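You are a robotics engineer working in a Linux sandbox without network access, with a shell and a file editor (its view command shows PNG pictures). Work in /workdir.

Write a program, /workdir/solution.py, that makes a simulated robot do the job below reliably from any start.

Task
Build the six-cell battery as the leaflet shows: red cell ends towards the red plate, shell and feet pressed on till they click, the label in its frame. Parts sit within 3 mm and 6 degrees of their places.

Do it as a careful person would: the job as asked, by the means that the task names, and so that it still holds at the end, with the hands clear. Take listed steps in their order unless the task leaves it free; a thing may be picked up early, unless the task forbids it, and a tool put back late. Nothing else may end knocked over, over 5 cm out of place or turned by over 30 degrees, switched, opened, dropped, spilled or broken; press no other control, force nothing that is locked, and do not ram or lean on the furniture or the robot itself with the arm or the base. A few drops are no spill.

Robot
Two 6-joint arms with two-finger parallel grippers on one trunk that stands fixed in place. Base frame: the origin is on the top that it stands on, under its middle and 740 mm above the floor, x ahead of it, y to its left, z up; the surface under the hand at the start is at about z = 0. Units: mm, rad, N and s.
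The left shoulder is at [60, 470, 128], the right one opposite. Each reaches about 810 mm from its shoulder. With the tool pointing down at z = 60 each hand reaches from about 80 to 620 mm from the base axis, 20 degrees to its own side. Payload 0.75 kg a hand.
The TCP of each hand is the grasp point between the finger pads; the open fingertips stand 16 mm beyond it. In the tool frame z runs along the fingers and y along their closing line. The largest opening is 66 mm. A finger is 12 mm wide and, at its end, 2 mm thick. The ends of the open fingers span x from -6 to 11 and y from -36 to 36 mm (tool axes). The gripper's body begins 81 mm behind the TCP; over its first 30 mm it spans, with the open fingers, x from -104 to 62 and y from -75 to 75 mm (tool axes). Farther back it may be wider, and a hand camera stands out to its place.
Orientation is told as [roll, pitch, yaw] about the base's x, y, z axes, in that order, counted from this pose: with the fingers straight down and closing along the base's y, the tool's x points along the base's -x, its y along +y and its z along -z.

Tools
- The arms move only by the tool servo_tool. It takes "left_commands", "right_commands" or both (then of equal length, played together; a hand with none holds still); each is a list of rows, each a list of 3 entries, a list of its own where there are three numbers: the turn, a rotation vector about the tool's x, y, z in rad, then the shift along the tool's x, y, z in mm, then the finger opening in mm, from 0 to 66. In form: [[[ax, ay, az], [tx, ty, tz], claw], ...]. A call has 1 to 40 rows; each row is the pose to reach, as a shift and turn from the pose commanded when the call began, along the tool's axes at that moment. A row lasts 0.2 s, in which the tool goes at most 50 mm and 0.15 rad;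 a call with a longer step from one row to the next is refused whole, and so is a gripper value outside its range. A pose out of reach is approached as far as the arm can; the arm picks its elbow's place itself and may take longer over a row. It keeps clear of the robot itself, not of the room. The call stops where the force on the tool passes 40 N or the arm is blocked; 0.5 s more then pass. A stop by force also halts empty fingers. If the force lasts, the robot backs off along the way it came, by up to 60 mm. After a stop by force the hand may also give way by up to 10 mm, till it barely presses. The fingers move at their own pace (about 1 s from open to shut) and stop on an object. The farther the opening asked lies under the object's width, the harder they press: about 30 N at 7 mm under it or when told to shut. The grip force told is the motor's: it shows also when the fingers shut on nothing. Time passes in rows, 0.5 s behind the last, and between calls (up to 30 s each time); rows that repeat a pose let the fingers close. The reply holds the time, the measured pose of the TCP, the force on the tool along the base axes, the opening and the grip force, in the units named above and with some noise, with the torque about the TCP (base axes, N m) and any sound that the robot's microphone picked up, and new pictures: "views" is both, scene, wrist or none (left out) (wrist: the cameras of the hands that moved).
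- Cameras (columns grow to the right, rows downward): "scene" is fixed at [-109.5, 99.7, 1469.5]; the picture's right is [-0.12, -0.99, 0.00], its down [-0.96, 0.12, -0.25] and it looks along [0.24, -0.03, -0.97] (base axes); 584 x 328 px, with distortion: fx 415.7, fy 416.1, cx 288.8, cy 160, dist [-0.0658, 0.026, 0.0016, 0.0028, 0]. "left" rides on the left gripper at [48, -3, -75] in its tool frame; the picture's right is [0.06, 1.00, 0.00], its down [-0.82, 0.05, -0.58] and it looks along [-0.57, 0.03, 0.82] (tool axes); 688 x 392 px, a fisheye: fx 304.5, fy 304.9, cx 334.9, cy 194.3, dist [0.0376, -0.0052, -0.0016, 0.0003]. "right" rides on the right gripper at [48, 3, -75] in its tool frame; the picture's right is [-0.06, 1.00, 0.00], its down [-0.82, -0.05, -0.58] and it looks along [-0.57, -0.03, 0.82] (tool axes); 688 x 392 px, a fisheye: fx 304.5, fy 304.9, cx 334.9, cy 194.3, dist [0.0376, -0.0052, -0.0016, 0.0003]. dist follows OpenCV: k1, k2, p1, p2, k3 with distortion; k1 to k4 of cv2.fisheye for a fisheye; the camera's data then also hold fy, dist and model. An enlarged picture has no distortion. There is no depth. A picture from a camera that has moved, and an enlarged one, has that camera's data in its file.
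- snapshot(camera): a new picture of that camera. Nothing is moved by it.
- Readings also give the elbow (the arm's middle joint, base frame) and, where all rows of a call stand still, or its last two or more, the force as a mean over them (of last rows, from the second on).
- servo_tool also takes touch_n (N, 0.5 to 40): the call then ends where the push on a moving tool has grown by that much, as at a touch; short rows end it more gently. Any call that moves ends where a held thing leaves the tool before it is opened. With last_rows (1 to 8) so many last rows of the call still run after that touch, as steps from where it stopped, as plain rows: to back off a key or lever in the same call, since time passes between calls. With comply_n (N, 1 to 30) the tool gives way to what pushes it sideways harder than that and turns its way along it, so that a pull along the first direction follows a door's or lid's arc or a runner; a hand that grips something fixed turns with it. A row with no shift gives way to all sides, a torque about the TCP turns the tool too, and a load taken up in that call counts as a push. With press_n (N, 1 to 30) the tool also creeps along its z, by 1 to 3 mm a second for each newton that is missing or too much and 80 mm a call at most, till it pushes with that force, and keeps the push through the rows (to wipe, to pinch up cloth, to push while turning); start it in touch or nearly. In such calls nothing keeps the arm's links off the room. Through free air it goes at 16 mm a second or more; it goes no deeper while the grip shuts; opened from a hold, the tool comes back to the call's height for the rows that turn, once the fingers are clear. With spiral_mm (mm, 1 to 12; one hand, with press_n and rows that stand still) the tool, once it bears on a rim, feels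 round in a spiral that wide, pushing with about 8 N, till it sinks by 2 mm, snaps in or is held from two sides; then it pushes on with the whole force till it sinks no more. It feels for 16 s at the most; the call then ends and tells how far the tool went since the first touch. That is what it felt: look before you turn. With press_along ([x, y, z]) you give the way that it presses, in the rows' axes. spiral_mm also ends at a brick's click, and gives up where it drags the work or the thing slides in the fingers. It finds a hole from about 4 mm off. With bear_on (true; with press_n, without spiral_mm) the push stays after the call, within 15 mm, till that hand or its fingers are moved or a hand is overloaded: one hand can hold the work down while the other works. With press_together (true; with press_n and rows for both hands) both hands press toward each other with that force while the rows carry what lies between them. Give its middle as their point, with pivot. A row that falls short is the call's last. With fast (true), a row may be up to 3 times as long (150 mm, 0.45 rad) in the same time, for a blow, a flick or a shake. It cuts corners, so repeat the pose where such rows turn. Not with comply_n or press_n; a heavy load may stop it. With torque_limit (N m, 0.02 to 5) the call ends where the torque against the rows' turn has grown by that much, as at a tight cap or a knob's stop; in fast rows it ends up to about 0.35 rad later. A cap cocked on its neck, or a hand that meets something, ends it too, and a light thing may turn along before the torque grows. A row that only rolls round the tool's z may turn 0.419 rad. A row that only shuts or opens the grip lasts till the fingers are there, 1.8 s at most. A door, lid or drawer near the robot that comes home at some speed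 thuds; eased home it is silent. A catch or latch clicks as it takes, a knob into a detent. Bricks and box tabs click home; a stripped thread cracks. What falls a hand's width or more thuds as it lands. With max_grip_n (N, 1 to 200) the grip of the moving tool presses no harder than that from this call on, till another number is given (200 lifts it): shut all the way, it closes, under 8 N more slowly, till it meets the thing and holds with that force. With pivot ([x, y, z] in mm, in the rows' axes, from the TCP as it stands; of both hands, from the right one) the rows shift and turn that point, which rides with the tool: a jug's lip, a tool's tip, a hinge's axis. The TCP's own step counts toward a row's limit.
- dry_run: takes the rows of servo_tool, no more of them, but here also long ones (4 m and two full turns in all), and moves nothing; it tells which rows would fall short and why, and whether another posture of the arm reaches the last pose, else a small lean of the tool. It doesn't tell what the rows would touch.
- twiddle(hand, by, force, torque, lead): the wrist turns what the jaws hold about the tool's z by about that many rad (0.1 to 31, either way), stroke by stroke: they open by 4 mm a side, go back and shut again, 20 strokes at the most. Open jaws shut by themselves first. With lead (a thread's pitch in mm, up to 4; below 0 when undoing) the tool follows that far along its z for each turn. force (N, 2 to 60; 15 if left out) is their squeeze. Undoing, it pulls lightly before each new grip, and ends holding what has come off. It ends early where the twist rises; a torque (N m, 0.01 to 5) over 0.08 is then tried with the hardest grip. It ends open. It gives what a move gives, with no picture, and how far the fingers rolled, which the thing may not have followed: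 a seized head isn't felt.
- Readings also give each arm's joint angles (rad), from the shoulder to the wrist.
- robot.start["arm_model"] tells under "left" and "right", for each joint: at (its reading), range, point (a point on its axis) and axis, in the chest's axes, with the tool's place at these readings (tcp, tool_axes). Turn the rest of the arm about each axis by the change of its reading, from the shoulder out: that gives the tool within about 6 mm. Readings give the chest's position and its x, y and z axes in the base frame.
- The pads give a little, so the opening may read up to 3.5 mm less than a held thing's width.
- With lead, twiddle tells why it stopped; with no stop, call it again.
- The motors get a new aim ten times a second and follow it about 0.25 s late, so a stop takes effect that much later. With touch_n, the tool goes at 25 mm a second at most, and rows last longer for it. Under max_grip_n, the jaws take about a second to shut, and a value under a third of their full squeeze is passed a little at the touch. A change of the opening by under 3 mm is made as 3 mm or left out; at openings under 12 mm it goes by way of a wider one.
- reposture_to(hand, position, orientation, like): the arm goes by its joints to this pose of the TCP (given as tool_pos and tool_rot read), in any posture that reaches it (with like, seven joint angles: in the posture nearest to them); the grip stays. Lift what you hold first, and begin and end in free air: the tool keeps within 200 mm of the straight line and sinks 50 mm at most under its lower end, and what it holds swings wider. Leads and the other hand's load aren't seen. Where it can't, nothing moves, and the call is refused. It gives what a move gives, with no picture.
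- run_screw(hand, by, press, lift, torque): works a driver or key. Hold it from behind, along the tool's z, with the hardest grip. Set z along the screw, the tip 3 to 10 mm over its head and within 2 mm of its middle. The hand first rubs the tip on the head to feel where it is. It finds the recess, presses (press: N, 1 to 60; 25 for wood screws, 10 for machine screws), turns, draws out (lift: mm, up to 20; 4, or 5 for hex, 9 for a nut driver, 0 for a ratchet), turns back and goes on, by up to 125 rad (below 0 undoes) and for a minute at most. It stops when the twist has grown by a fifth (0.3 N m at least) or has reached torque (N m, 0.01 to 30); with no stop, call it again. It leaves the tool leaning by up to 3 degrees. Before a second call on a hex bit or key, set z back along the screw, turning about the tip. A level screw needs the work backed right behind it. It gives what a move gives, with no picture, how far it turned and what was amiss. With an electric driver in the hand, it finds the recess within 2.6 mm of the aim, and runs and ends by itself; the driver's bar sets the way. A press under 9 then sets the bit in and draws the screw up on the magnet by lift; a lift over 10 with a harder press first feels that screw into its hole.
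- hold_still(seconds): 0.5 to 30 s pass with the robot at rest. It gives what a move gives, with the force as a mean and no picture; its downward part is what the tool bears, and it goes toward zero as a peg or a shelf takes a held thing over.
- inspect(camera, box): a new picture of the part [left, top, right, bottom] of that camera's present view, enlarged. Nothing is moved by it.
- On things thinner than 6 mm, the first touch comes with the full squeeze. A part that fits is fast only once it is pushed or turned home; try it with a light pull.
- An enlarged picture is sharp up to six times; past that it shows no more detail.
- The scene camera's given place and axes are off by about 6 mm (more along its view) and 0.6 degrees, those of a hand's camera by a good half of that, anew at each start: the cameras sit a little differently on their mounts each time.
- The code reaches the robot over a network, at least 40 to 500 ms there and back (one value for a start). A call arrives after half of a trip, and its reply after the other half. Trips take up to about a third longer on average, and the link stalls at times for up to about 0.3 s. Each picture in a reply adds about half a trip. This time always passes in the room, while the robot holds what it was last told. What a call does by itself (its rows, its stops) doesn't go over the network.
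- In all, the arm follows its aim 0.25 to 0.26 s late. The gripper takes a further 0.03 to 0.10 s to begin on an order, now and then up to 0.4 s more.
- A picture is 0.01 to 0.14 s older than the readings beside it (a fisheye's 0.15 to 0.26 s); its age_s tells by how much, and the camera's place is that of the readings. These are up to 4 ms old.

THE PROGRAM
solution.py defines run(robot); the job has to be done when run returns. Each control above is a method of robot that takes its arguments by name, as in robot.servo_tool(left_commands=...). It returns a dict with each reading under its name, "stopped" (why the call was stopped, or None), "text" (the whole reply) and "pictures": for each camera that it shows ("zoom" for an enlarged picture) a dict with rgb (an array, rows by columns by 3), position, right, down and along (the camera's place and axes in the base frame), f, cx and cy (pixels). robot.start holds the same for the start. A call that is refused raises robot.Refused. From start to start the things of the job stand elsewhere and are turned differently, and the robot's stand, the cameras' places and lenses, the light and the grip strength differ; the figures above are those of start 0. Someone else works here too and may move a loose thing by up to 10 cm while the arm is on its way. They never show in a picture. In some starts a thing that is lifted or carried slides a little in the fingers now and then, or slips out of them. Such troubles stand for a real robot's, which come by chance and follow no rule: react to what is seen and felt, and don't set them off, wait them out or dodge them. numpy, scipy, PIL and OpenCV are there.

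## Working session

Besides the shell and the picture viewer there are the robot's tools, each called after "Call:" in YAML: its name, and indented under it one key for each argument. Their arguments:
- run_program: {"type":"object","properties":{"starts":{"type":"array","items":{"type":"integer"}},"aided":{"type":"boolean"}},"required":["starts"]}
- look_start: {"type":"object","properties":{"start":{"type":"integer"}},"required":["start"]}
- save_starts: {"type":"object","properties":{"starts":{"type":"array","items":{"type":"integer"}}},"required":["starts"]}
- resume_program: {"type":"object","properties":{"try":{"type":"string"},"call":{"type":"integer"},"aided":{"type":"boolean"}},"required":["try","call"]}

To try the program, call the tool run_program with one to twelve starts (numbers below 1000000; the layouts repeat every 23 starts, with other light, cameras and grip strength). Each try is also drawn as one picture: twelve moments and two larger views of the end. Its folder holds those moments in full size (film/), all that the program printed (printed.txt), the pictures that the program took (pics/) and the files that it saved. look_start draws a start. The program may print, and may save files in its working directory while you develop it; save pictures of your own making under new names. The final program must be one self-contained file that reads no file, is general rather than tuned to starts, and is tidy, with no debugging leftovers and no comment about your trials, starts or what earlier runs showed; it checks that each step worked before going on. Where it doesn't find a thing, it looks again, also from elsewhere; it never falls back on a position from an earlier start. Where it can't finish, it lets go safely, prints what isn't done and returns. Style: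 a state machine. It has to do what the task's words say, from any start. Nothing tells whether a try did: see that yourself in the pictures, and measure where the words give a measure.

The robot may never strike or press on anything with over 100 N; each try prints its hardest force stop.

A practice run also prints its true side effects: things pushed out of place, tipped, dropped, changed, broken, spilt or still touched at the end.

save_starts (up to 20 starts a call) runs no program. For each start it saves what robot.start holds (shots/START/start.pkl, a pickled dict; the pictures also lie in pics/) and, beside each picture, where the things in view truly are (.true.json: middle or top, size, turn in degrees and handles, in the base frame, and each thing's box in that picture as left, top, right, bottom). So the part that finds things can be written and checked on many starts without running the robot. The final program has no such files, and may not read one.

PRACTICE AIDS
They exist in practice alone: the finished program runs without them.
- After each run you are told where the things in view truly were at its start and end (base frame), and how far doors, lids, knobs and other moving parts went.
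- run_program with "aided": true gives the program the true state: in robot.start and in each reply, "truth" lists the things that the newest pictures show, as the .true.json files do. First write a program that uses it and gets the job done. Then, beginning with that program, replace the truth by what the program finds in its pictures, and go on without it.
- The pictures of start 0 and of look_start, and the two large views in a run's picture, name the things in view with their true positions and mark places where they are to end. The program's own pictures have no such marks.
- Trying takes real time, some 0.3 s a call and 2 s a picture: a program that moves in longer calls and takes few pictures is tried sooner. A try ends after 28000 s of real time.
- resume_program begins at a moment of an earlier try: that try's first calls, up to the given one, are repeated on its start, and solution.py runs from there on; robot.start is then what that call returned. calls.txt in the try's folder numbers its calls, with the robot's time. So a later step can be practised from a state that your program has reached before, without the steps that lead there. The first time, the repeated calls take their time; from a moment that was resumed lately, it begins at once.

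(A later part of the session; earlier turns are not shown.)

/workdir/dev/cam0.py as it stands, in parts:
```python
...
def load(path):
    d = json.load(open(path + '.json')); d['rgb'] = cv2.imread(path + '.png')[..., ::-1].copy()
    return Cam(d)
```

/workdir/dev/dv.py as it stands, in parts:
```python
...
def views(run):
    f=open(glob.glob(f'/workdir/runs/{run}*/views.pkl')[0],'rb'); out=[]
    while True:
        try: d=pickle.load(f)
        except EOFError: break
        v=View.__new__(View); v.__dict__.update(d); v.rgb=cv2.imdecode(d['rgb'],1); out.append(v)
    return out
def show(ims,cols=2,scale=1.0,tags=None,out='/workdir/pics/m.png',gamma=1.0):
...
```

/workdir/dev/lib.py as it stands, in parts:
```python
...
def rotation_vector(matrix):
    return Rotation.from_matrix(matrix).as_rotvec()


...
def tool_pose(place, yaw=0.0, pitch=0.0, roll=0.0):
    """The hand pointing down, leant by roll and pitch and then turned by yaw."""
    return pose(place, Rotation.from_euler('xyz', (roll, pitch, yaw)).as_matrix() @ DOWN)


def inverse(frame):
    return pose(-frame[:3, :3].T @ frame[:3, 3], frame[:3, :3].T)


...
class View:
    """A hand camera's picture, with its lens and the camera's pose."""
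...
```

View /workdir/pics/m.png

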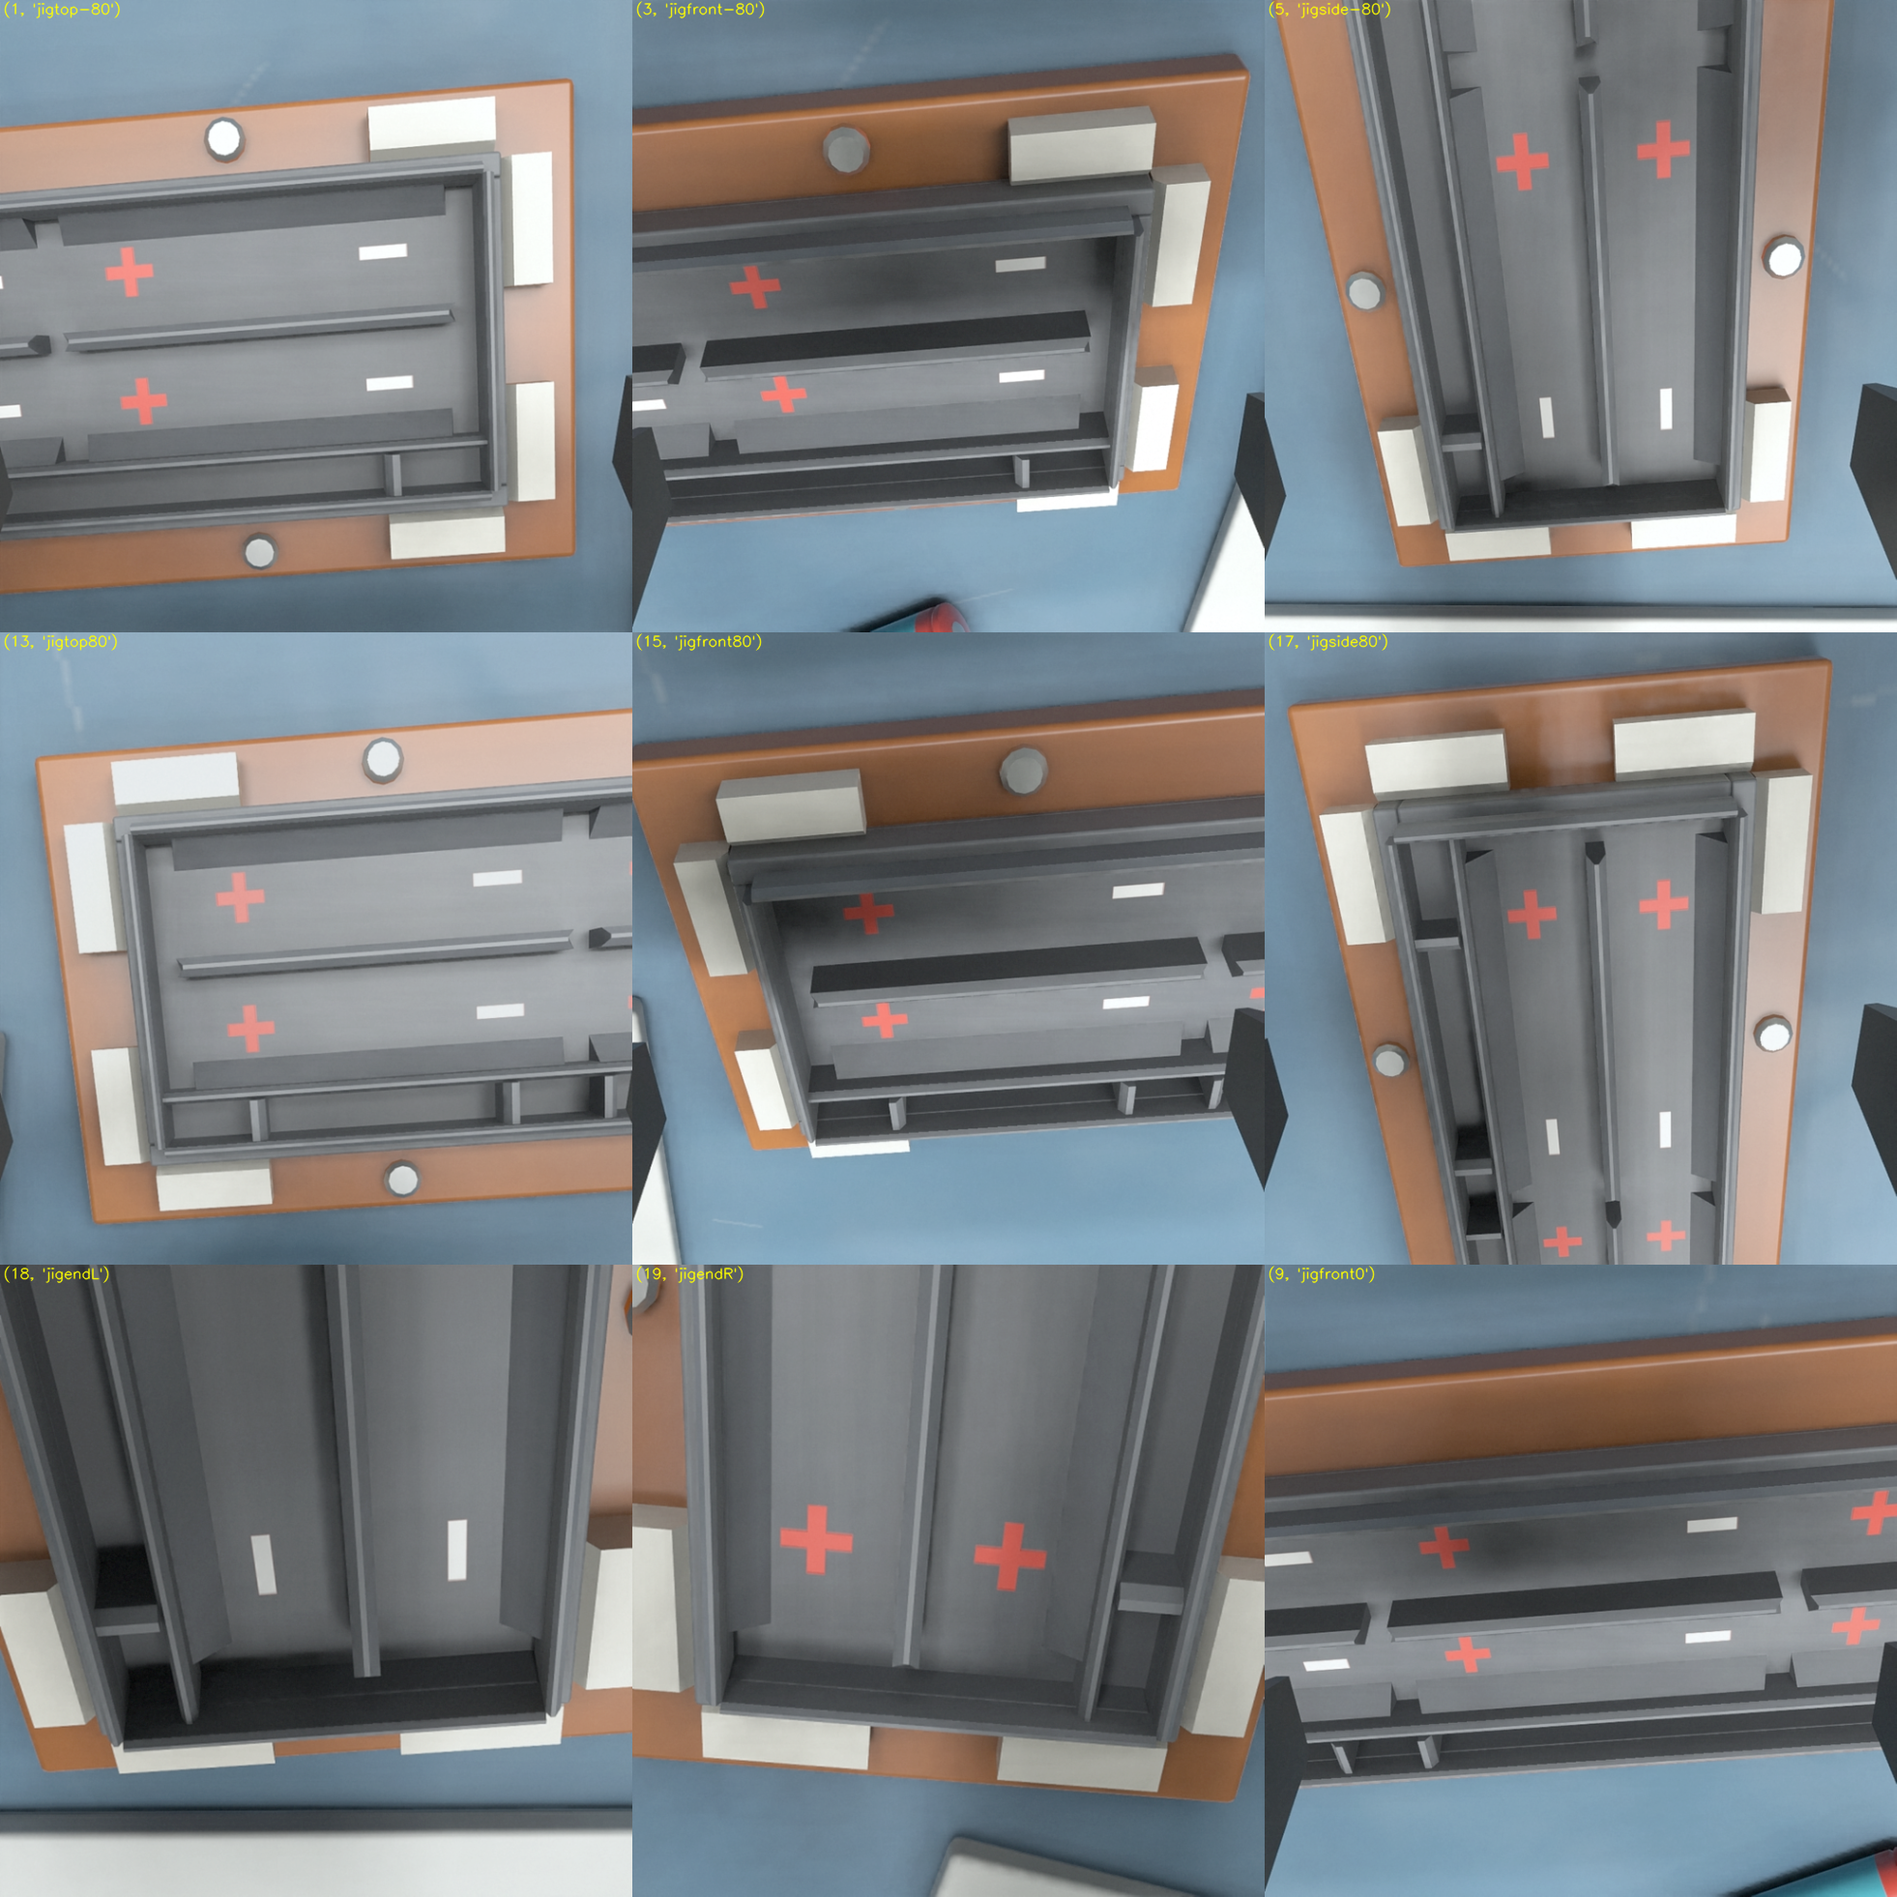

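```bash
cd /workdir; python3 -c "
import sys; sys.path.insert(0,'dev')
from dv import *
log=pickle.load(open('runs/006_start10/log.pkl','rb'))
np.set_printoptions(precision=4)
for side in ('left','right'):
    A=[]
    for st in log:
        if st.get('side',side)!=side: continue
        r=st[side+'_tool_rot']; T=inverse(tool_pose(st[side+'_tool_pos'],r[2],r[1],r[0]))@View(st['pictures'][side]).read
        A.append(np.r_[T[:3,3],rotation_vector(T[:3,:3])])
    print(A[0],np.mean(A[1:],0),np.std(A[1:],0))
V=views('011')
S=[20,21,22,23,24,25,26,27,32,37,40,43]
show([V[i].rgb for i in S],4,0.7,[(i,V[i].tag) for i in S],gamma=0.7)
S=[28,29,30,31,33,34,36,39,42,44,45]
show([V[i].rgb for i in S],4,0.7,[(i,V[i].tag) for i in S],gamma=0.7,out='pics/m2.png')
"
```

```text
[ 48.7179  -2.8449 -74.5631  -0.4889  -0.4619   1.4592] [ 48.6261  -2.9278 -74.7833  -0.4883  -0.4618   1.4597] [0.3058 0.4696 0.1709 0.001  0.0016 0.0007]
[ 48.319    1.7487 -74.7954  -0.4664  -0.4982   1.5744] [ 48.3637   2.2256 -74.8087  -0.4671  -0.4978   1.5746] [0.4307 0.613  0.2272 0.0015 0.0013 0.0008]
```

View /workdir/pics/m.png

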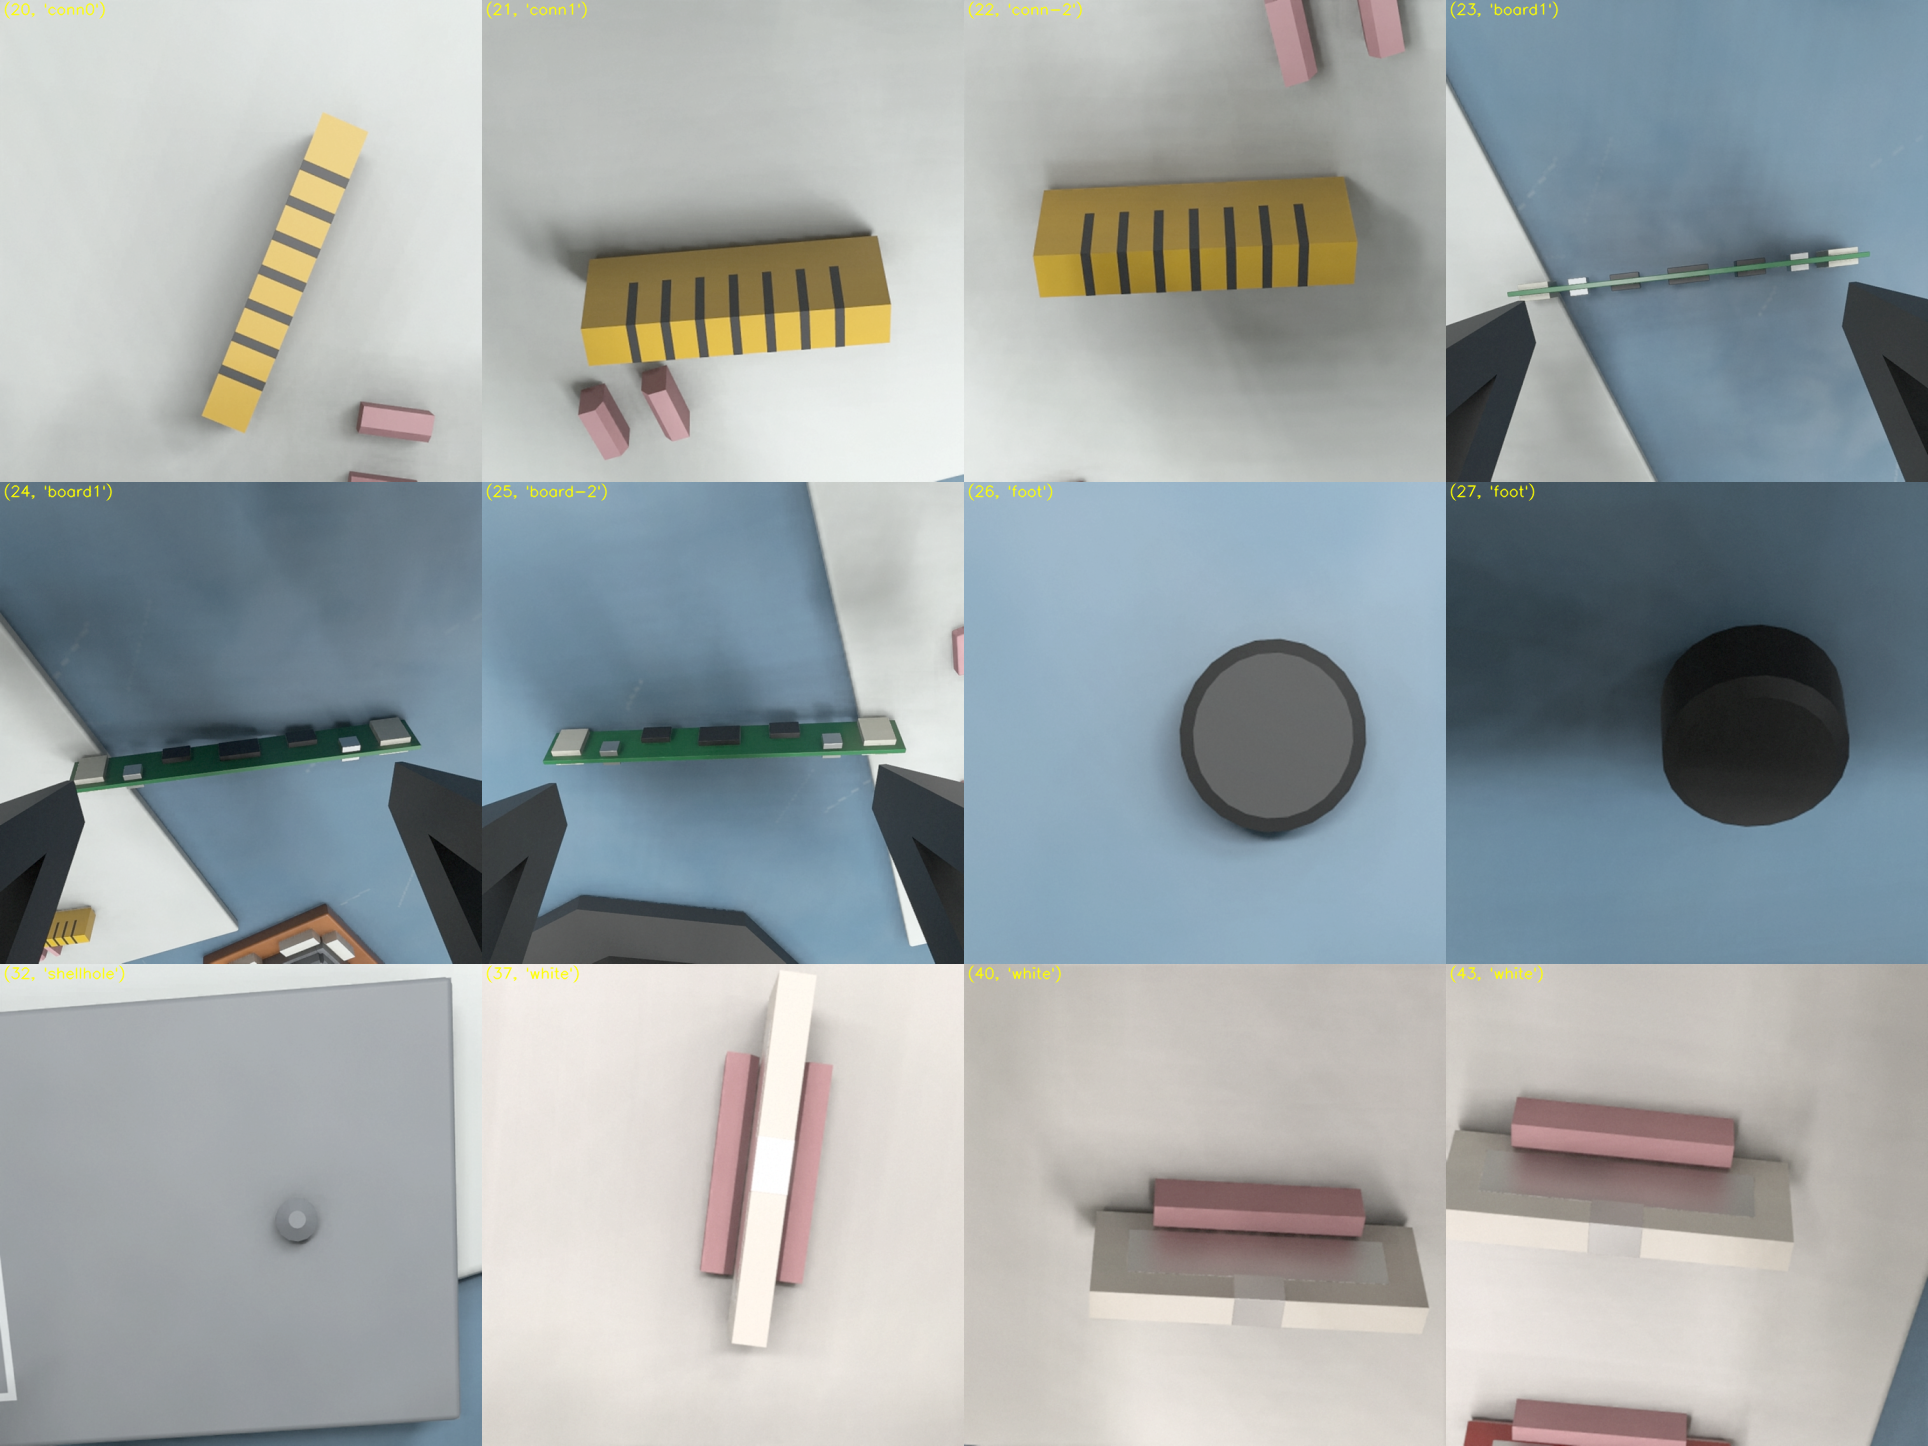

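View /workdir/pics/m2.png

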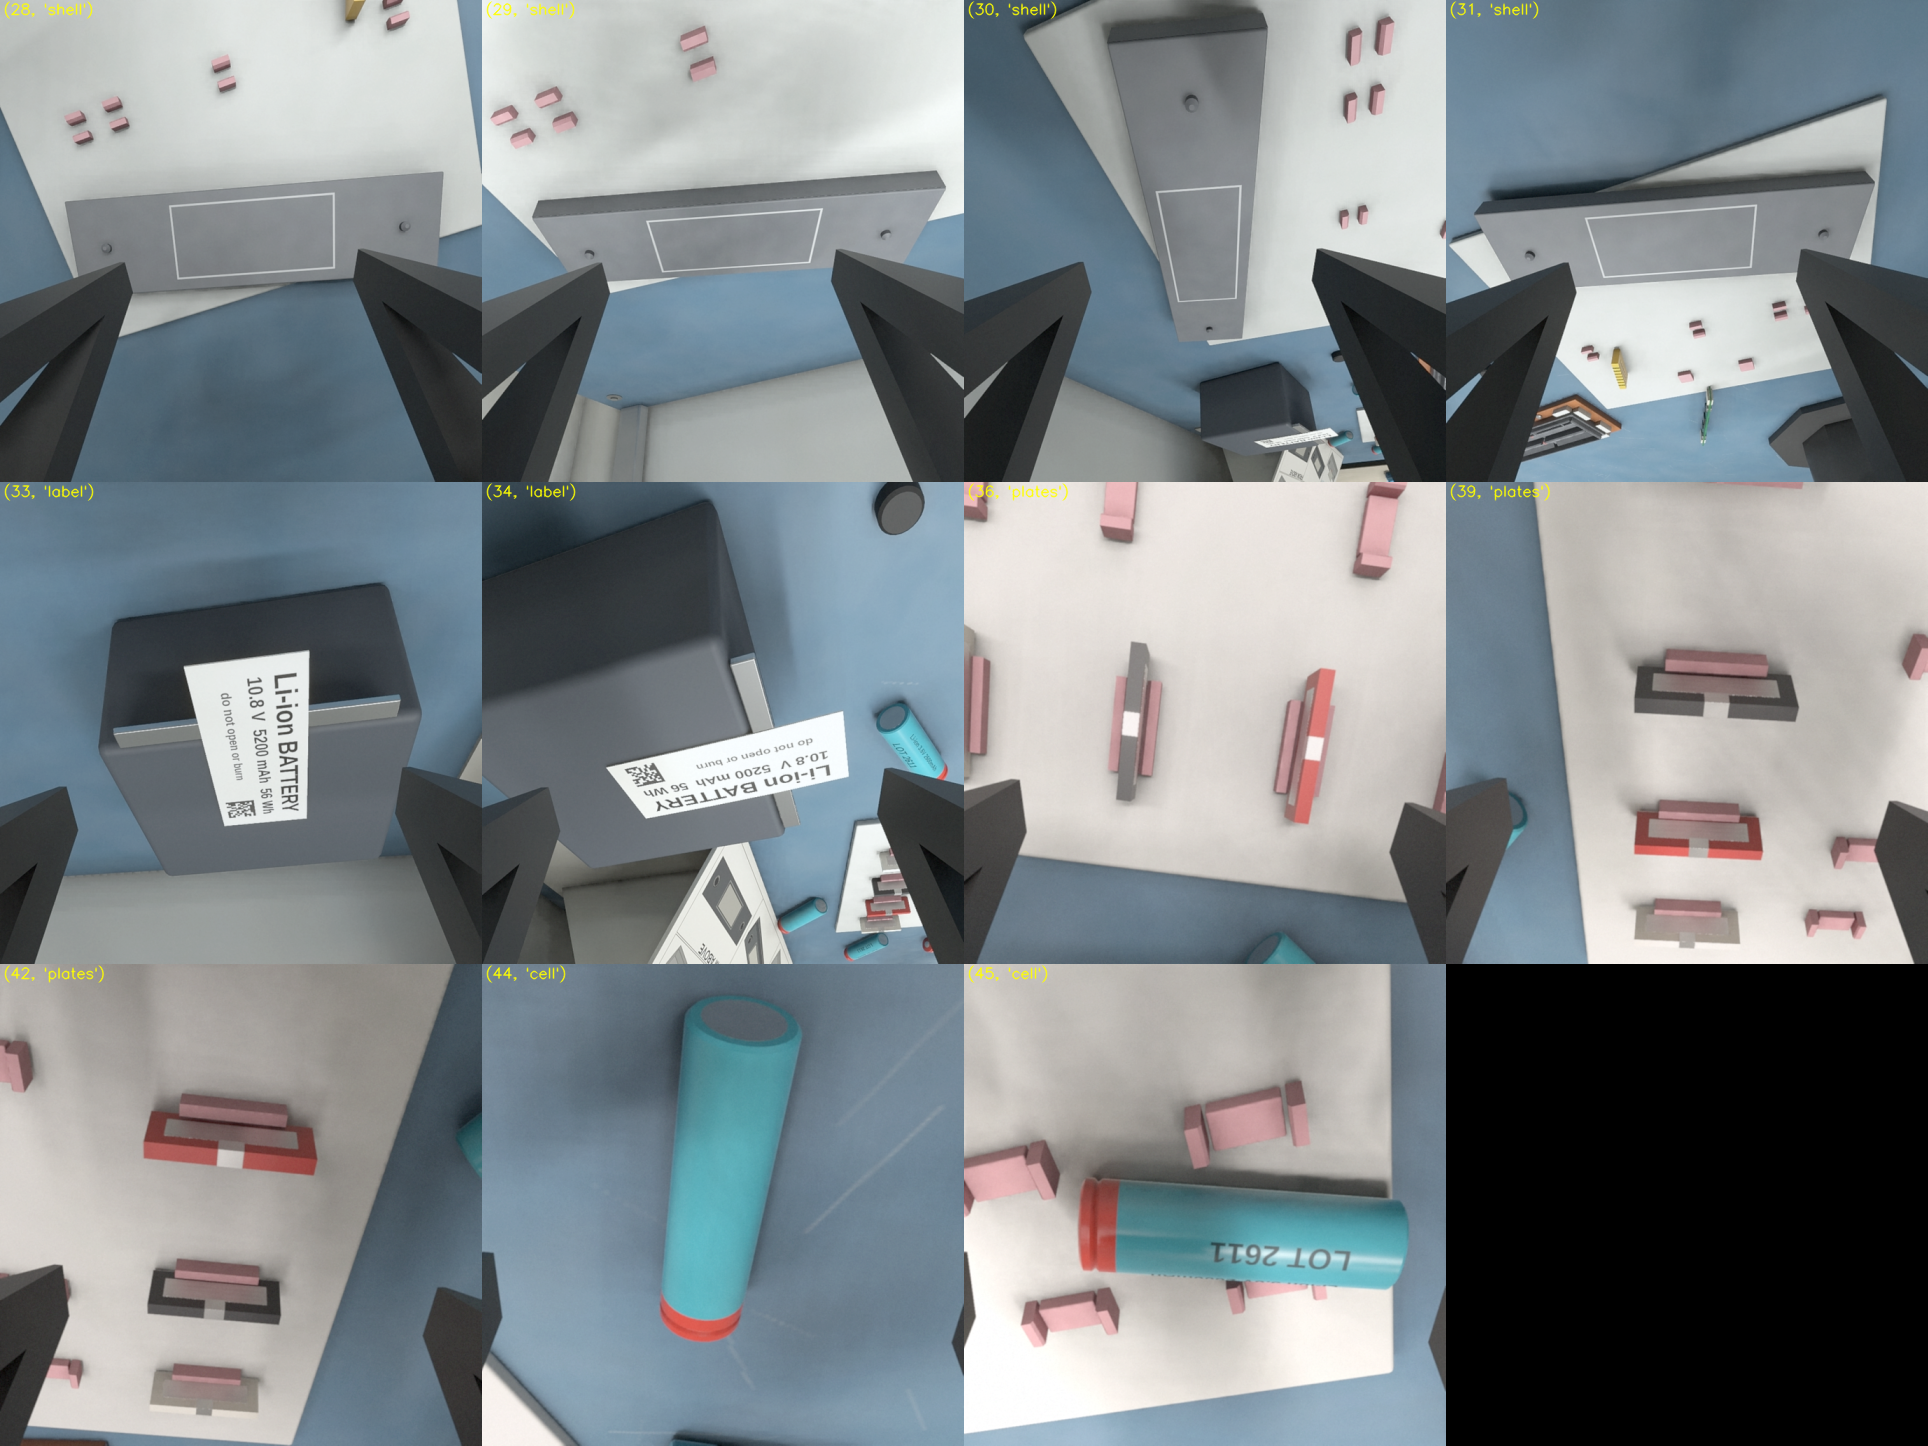

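```bash
cd /workdir; python3 -c "
import sys; sys.path.insert(0,'dev')
from dv import *
log=pickle.load(open('runs/006_start10/log.pkl','rb'))
side='right'
for st in log[1:48:2]:
    r=st[side+'_tool_rot']; Tt=tool_pose(st[side+'_tool_pos'],r[2],r[1],r[0]); T=inverse(Tt)@View(st['pictures'][side]).read
    print(st[side+'_tool_pos'],r,T[:3,3], 1000*(rotation_vector(T[:3,:3])-[-0.4687,-0.498,1.5747]), 'base',Tt[:3,:3]@(T[:3,3]-[48.04,2.69,-74.74]))
V=views('011')
S=[46,47,48,49,50,51,52,53]
show([V[i].rgb for i in S],4,0.7,[(i,V[i].tag) for i in S],gamma=0.55)
"
```

```text
[232.3, -39.3, 149.8] [0.223, 0.368, -0.983] [ 47.58   2.25 -75.52] [ 0.82 -1.48 -0.  ] base [-0.13 -0.89  0.45]
[294.6, -40.8, 126.8] [0.068, 0.249, -0.672] [ 47.74   1.79 -75.1 ] [2.07 0.12 0.75] base [-0.29 -0.94  0.22]
[300.1, -66.7, 158.0] [-0.039, 0.475, -0.807] [ 47.71   1.78 -74.88] [ 0.27 -1.91 -1.02] base [-0.39 -0.9   0.01]
[241.6, -16.8, 142.8] [0.209, -0.14, -0.595] [ 47.87   1.94 -75.24] [ 2.86  0.27 -0.47] base [-0.37 -0.76  0.35]
[207.0, -5.5, 167.7] [-0.005, -0.059, -0.269] [ 48.02   2.1  -74.77] [ 3.45 -0.67 -0.44] base [-0.13 -0.57  0.04]
[235.6, -22.7, 158.1] [0.227, 0.206, -0.349] [ 48.05   1.96 -74.9 ] [ 2.41  0.06 -0.11] base [-0.27 -0.7  -0.  ]
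[268.1, -27.7, 131.3] [0.142, 0.342, -0.426] [ 48.06   1.94 -74.87] [ 2.61 -2.36 -0.88] base [-0.33 -0.69  0.03]
[232.0, -6.6, 140.3] [-0.005, -0.063, -0.031] [ 48.28   1.49 -74.7 ] [2.25 1.22 0.08] base [-0.27 -1.19 -0.05]
[251.6, -98.2, 211.3] [0.22, 0.086, 0.888] [ 48.94   2.65 -74.9 ] [0.46 2.31 0.53] base [-0.5  -0.73  0.22]
[306.9, -63.0, 156.5] [0.152, 0.298, 0.763] [ 49.04   2.83 -74.5 ] [2.21 2.08 0.84] base [-0.86 -0.58  0.08]
[247.8, -108.9, 235.2] [0.009, -0.058, 1.318] [ 49.05   3.12 -74.84] [1.13 0.99 1.41] base [-0.67 -0.87  0.05]
[232.5, -49.8, 142.6] [-0.237, -0.05, 1.89] [ 49.11   3.63 -74.79] [-2.72  1.17 -0.19] base [-0.54 -1.3  -0.23]
[295.9, -34.4, 154.5] [0.096, -0.016, 1.841] [ 48.61   3.84 -74.56] [-0.99  1.4   0.4 ] base [-0.96 -0.86 -0.08]
[239.7, -22.8, 113.1] [0.005, -0.002, 0.002] [ 48.45   2.07 -74.89] [3.24 0.33 0.51] base [-0.41 -0.62  0.14]
[240.0, -22.4, 105.7] [-0.005, 0.004, 0.002] [ 48.69   2.22 -74.72] [ 0.95 -0.65  0.9 ] base [-0.65 -0.47 -0.02]
[241.3, -20.7, 104.5] [-0.009, 0.003, 0.0] [ 48.73   1.83 -74.97] [ 2.7   1.52 -0.7 ] base [-0.68 -0.86  0.24]
[237.8, -23.8, 105.8] [-0.009, 0.003, -0.002] [ 48.63   1.83 -74.57] [ 1.57  1.26 -1.07] base [-0.59 -0.86 -0.16]
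[241.5, -23.3, 115.3] [0.01, -0.005, 0.002] [ 48.33   2.04 -74.43] [3.05 0.01 0.49] base [-0.28 -0.65 -0.32]
[240.9, -22.2, 114.4] [0.007, -0.005, 0.002] [ 48.52   2.02 -74.73] [ 1.95 -1.22  0.3 ] base [-0.48 -0.67 -0.02]
[238.8, -19.3, 100.6] [-0.019, 0.004, 0.002] [ 48.49   2.28 -74.46] [ 3.53 -0.81  0.79] base [-0.45 -0.41 -0.27]
[241.3, -20.1, 100.7] [-0.016, 0.01, 0.0] [ 48.75   1.61 -74.65] [ 2.68  1.93 -0.45] base [-0.71 -1.09 -0.06]
[237.7, -21.9, 105.0] [-0.011, 0.0, 0.001] [ 48.5    1.83 -74.72] [ 2.31  1.26 -0.57] base [-0.46 -0.86 -0.01]
[238.0, -21.5, 105.7] [-0.009, 0.0, 0.011] [ 48.38   1.76 -74.72] [2.05 0.45 1.04] base [-0.33 -0.93 -0.01]
[237.9, -21.9, 106.6] [-0.009, 0.003, -0.004] [ 48.34   1.93 -74.78] [ 2.28  0.13 -0.32] base [-0.3  -0.75  0.04]
```

View /workdir/pics/m.png

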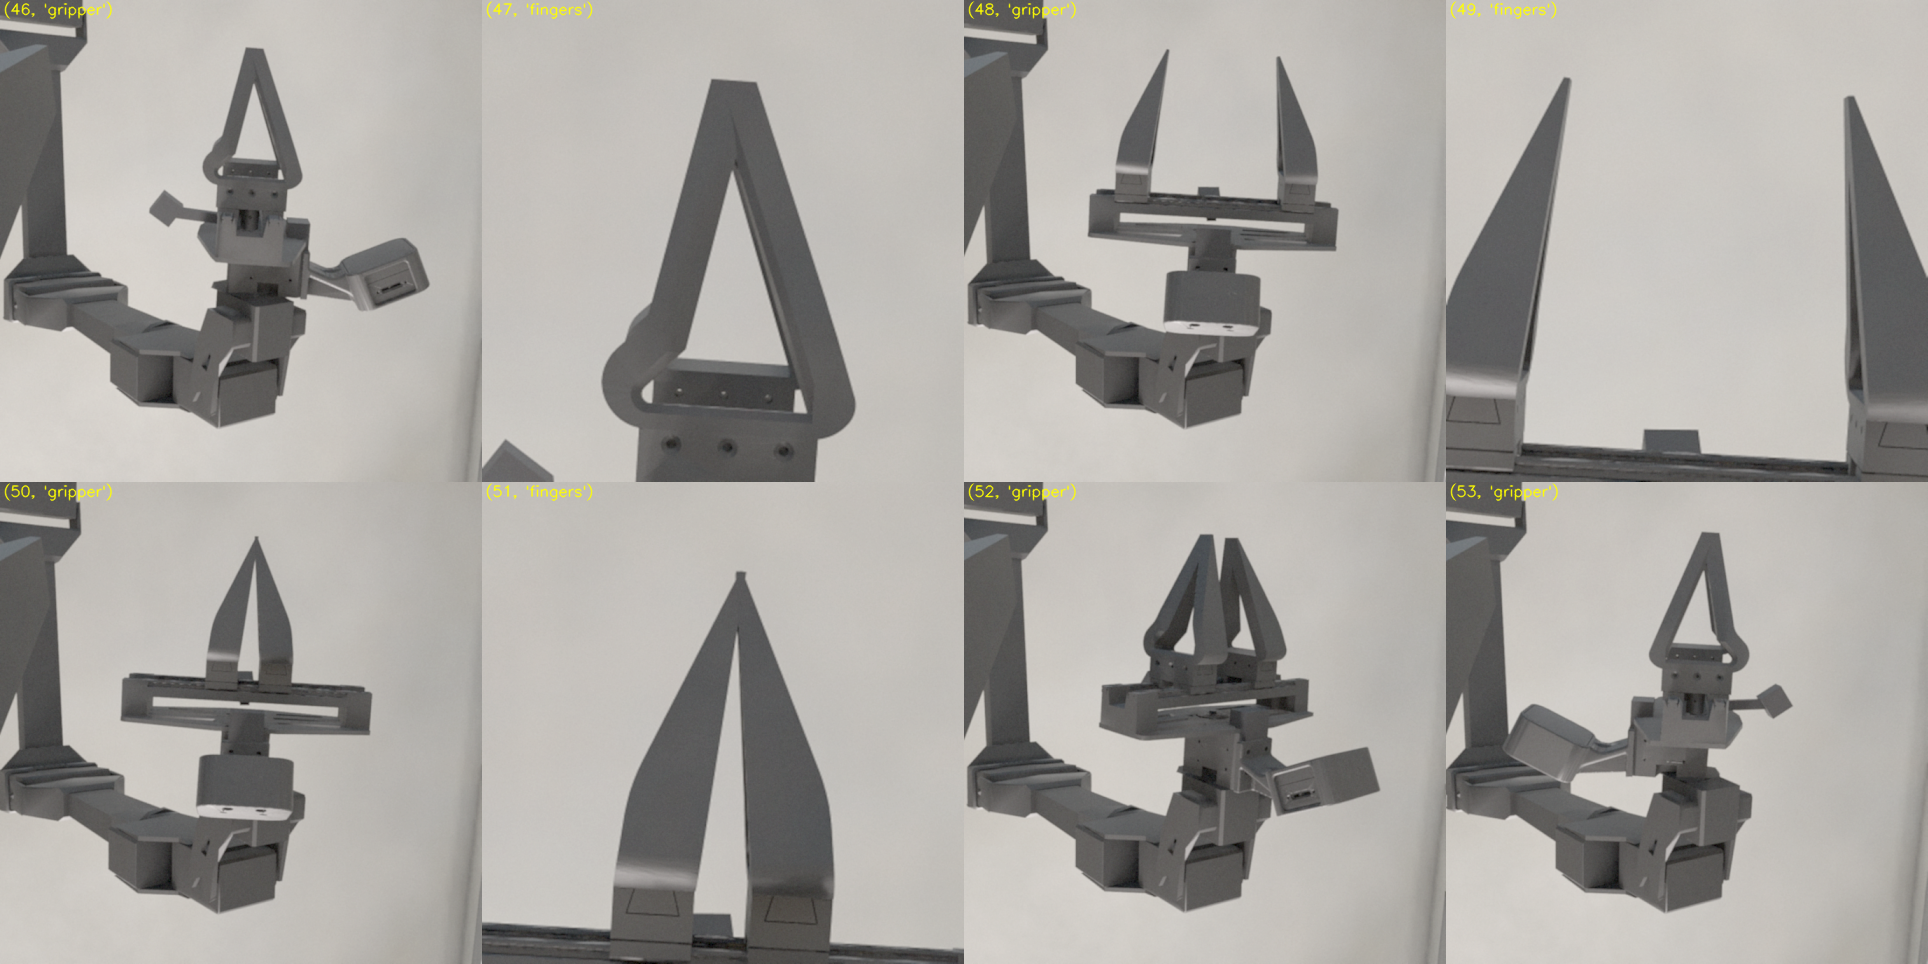

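```bash
cd /workdir && ls dev dev/src dev/exp runs && cat dev/build.sh && cat dev/src/10_geometry.py
```

```text
dev:
base0.py
build.sh
cam0.py
dv.py
exp
kin0.py
lib.py
mont.py
obs10.pkl
src
t1.py
t2.py
t3.py
t4.py
t5.py
t6.py
t7.py

dev/exp:
debug.py
e1.py

dev/src:
10_geometry.py
20_arm.py
30_jig.py

runs:
002_start5
004_start5
005_start5
006_start10
007_start0
007_start11
008_start0
009_start0
010_start5
011_start5
#!/bin/bash
cd /workdir
python3 - "$@" <<'PY'
import sys,glob
parts=[open(f).read().strip('\n') for f in sorted(glob.glob('dev/src/*.py'))]
lib='\n\n\n'.join(parts)+'\n'
open('dev/lib.py','w').write(lib)
if len(sys.argv)>1:
    lib+='\n\n'+open('dev/exp/debug.py').read()
    for f in sys.argv[1:]: lib+='\n\n'+open(f).read()
open('solution.py','w').write(lib)
PY
python3 -m py_compile solution.py && wc -l solution.py
"""Builds the six-cell battery with two soft arms and their hand cameras."""
import cv2
import numpy as np
from scipy.spatial.transform import Rotation

# --------------------------------------------------------------------------- geometry
# Poses are 4 x 4 matrices; lengths are in mm and angles in rad.

DOWN = np.diag([-1.0, 1.0, -1.0])
UP = np.array([0.0, 0.0, 1.0])


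def rotation(vector):
    return cv2.Rodrigues(np.asarray(vector, float))[0]


def rotation_vector(matrix):
    return Rotation.from_matrix(matrix).as_rotvec()


def pose(place=(0, 0, 0), axes=None):
    result = np.eye(4)
    result[:3, 3] = place
    if axes is not None:
        result[:3, :3] = axes
    return result


def flat_pose(x, y, z, yaw):
    return pose((x, y, z), rotation((0, 0, yaw)))


def tool_pose(place, yaw=0.0, pitch=0.0, roll=0.0):
    """The hand pointing down, leant by roll and pitch and then turned by yaw."""
    return pose(place, Rotation.from_euler('xyz', (roll, pitch, yaw)).as_matrix() @ DOWN)


def inverse(frame):
    return pose(-frame[:3, :3].T @ frame[:3, 3], frame[:3, :3].T)


def apply(frame, points):
    return np.asarray(points, float) @ frame[:3, :3].T + frame[:3, 3]


def nudge(six):
    """The pose of a shift (first three numbers) and a rotation vector (last three)."""
    return pose(six[:3], rotation(six[3:]))


def shifted(frame, shift):
    return pose(frame[:3, 3] + shift, frame[:3, :3])


def yaw_of(frame):
    return np.arctan2(frame[1, 0], frame[0, 0])


def wrap(angle):
    return (angle + np.pi) % (2 * np.pi) - np.pi


def unit(vector):
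    vector = np.asarray(vector, float)
    return vector / np.maximum(np.linalg.norm(vector, axis=-1, keepdims=True), 1e-12)


def orthonormal(matrix):
    left, _, right = np.linalg.svd(matrix)
    return left @ right


def least_squares(residuals, start, steps=6, delta=1e-4):
    """Gauss-Newton; residuals(x) gives the robust residuals first and the priors second."""
    x = np.array(start, float)
    for step in range(steps):
        data, prior = residuals(x)
        value = np.r_[data, prior]
        slope = np.array([(np.concatenate(residuals(x + delta * e)) - value) / delta for e in np.eye(len(x))]).T
        width = max(1.0, 30.0 / 3 ** step)
        weight = np.r_[1 / np.sqrt(1 + (data / width) ** 2), np.ones(len(prior))]
        x -= np.linalg.lstsq(slope * weight[:, None], value * weight, rcond=None)[0]
    return x


class View:
    """A hand camera's picture, with its lens and the camera's pose."""

    def __init__(self, picture):
        self.rgb = np.ascontiguousarray(picture['rgb'])
        self.focal = np.array([picture['f'], picture.get('fy', picture['f'])], float)
        self.centre = np.array([picture['cx'], picture['cy']], float)
        self.fisheye = np.array(picture['dist'], float) if picture.get('model') == 'fisheye' else None
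        axes = orthonormal(np.array([picture['right'], picture['down'], picture['along']], float).T)
        self.read = pose(picture['position'], axes)
        self.pose = self.read

    def _bend(self, angle):
        k, square = self.fisheye, angle * angle
        return 1 + square * (k[0] + square * (k[1] + square * (k[2] + square * k[3])))

    def project(self, points, camera=None):
        camera = self.pose if camera is None else camera
        local = (np.asarray(points, float) - camera[:3, 3]) @ camera[:3, :3]
        if self.fisheye is None:
            scale = 1 / np.maximum(local[..., 2], 1e-3)
        else:
            radius = np.hypot(local[..., 0], local[..., 1]) + 1e-12
            angle = np.minimum(np.arctan2(radius, local[..., 2]), 1.7)
            scale = angle * self._bend(angle) / radius
        return local[..., :2] * scale[..., None] * self.focal + self.centre

    def rays(self, pixels):
        flat = (np.asarray(pixels, float) - self.centre) / self.focal
        if self.fisheye is None:
            depth = np.ones(flat.shape[:-1])
        else:
            radius = np.linalg.norm(flat, axis=-1) + 1e-12
            angle = radius
            for _ in range(6):
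                angle = radius / self._bend(angle)
            depth = radius / np.tan(angle)
        return unit(np.concatenate([flat, depth[..., None]], -1)) @ self.pose[:3, :3].T

    def on_plane(self, pixels, height):
        """Where the rays through these pixels meet the level plane at that height."""
        rays = self.rays(pixels)
        reach = (height - self.pose[2, 3]) / np.minimum(rays[..., 2], -1e-3)
        return self.pose[:3, 3] + rays * reach[..., None]
```

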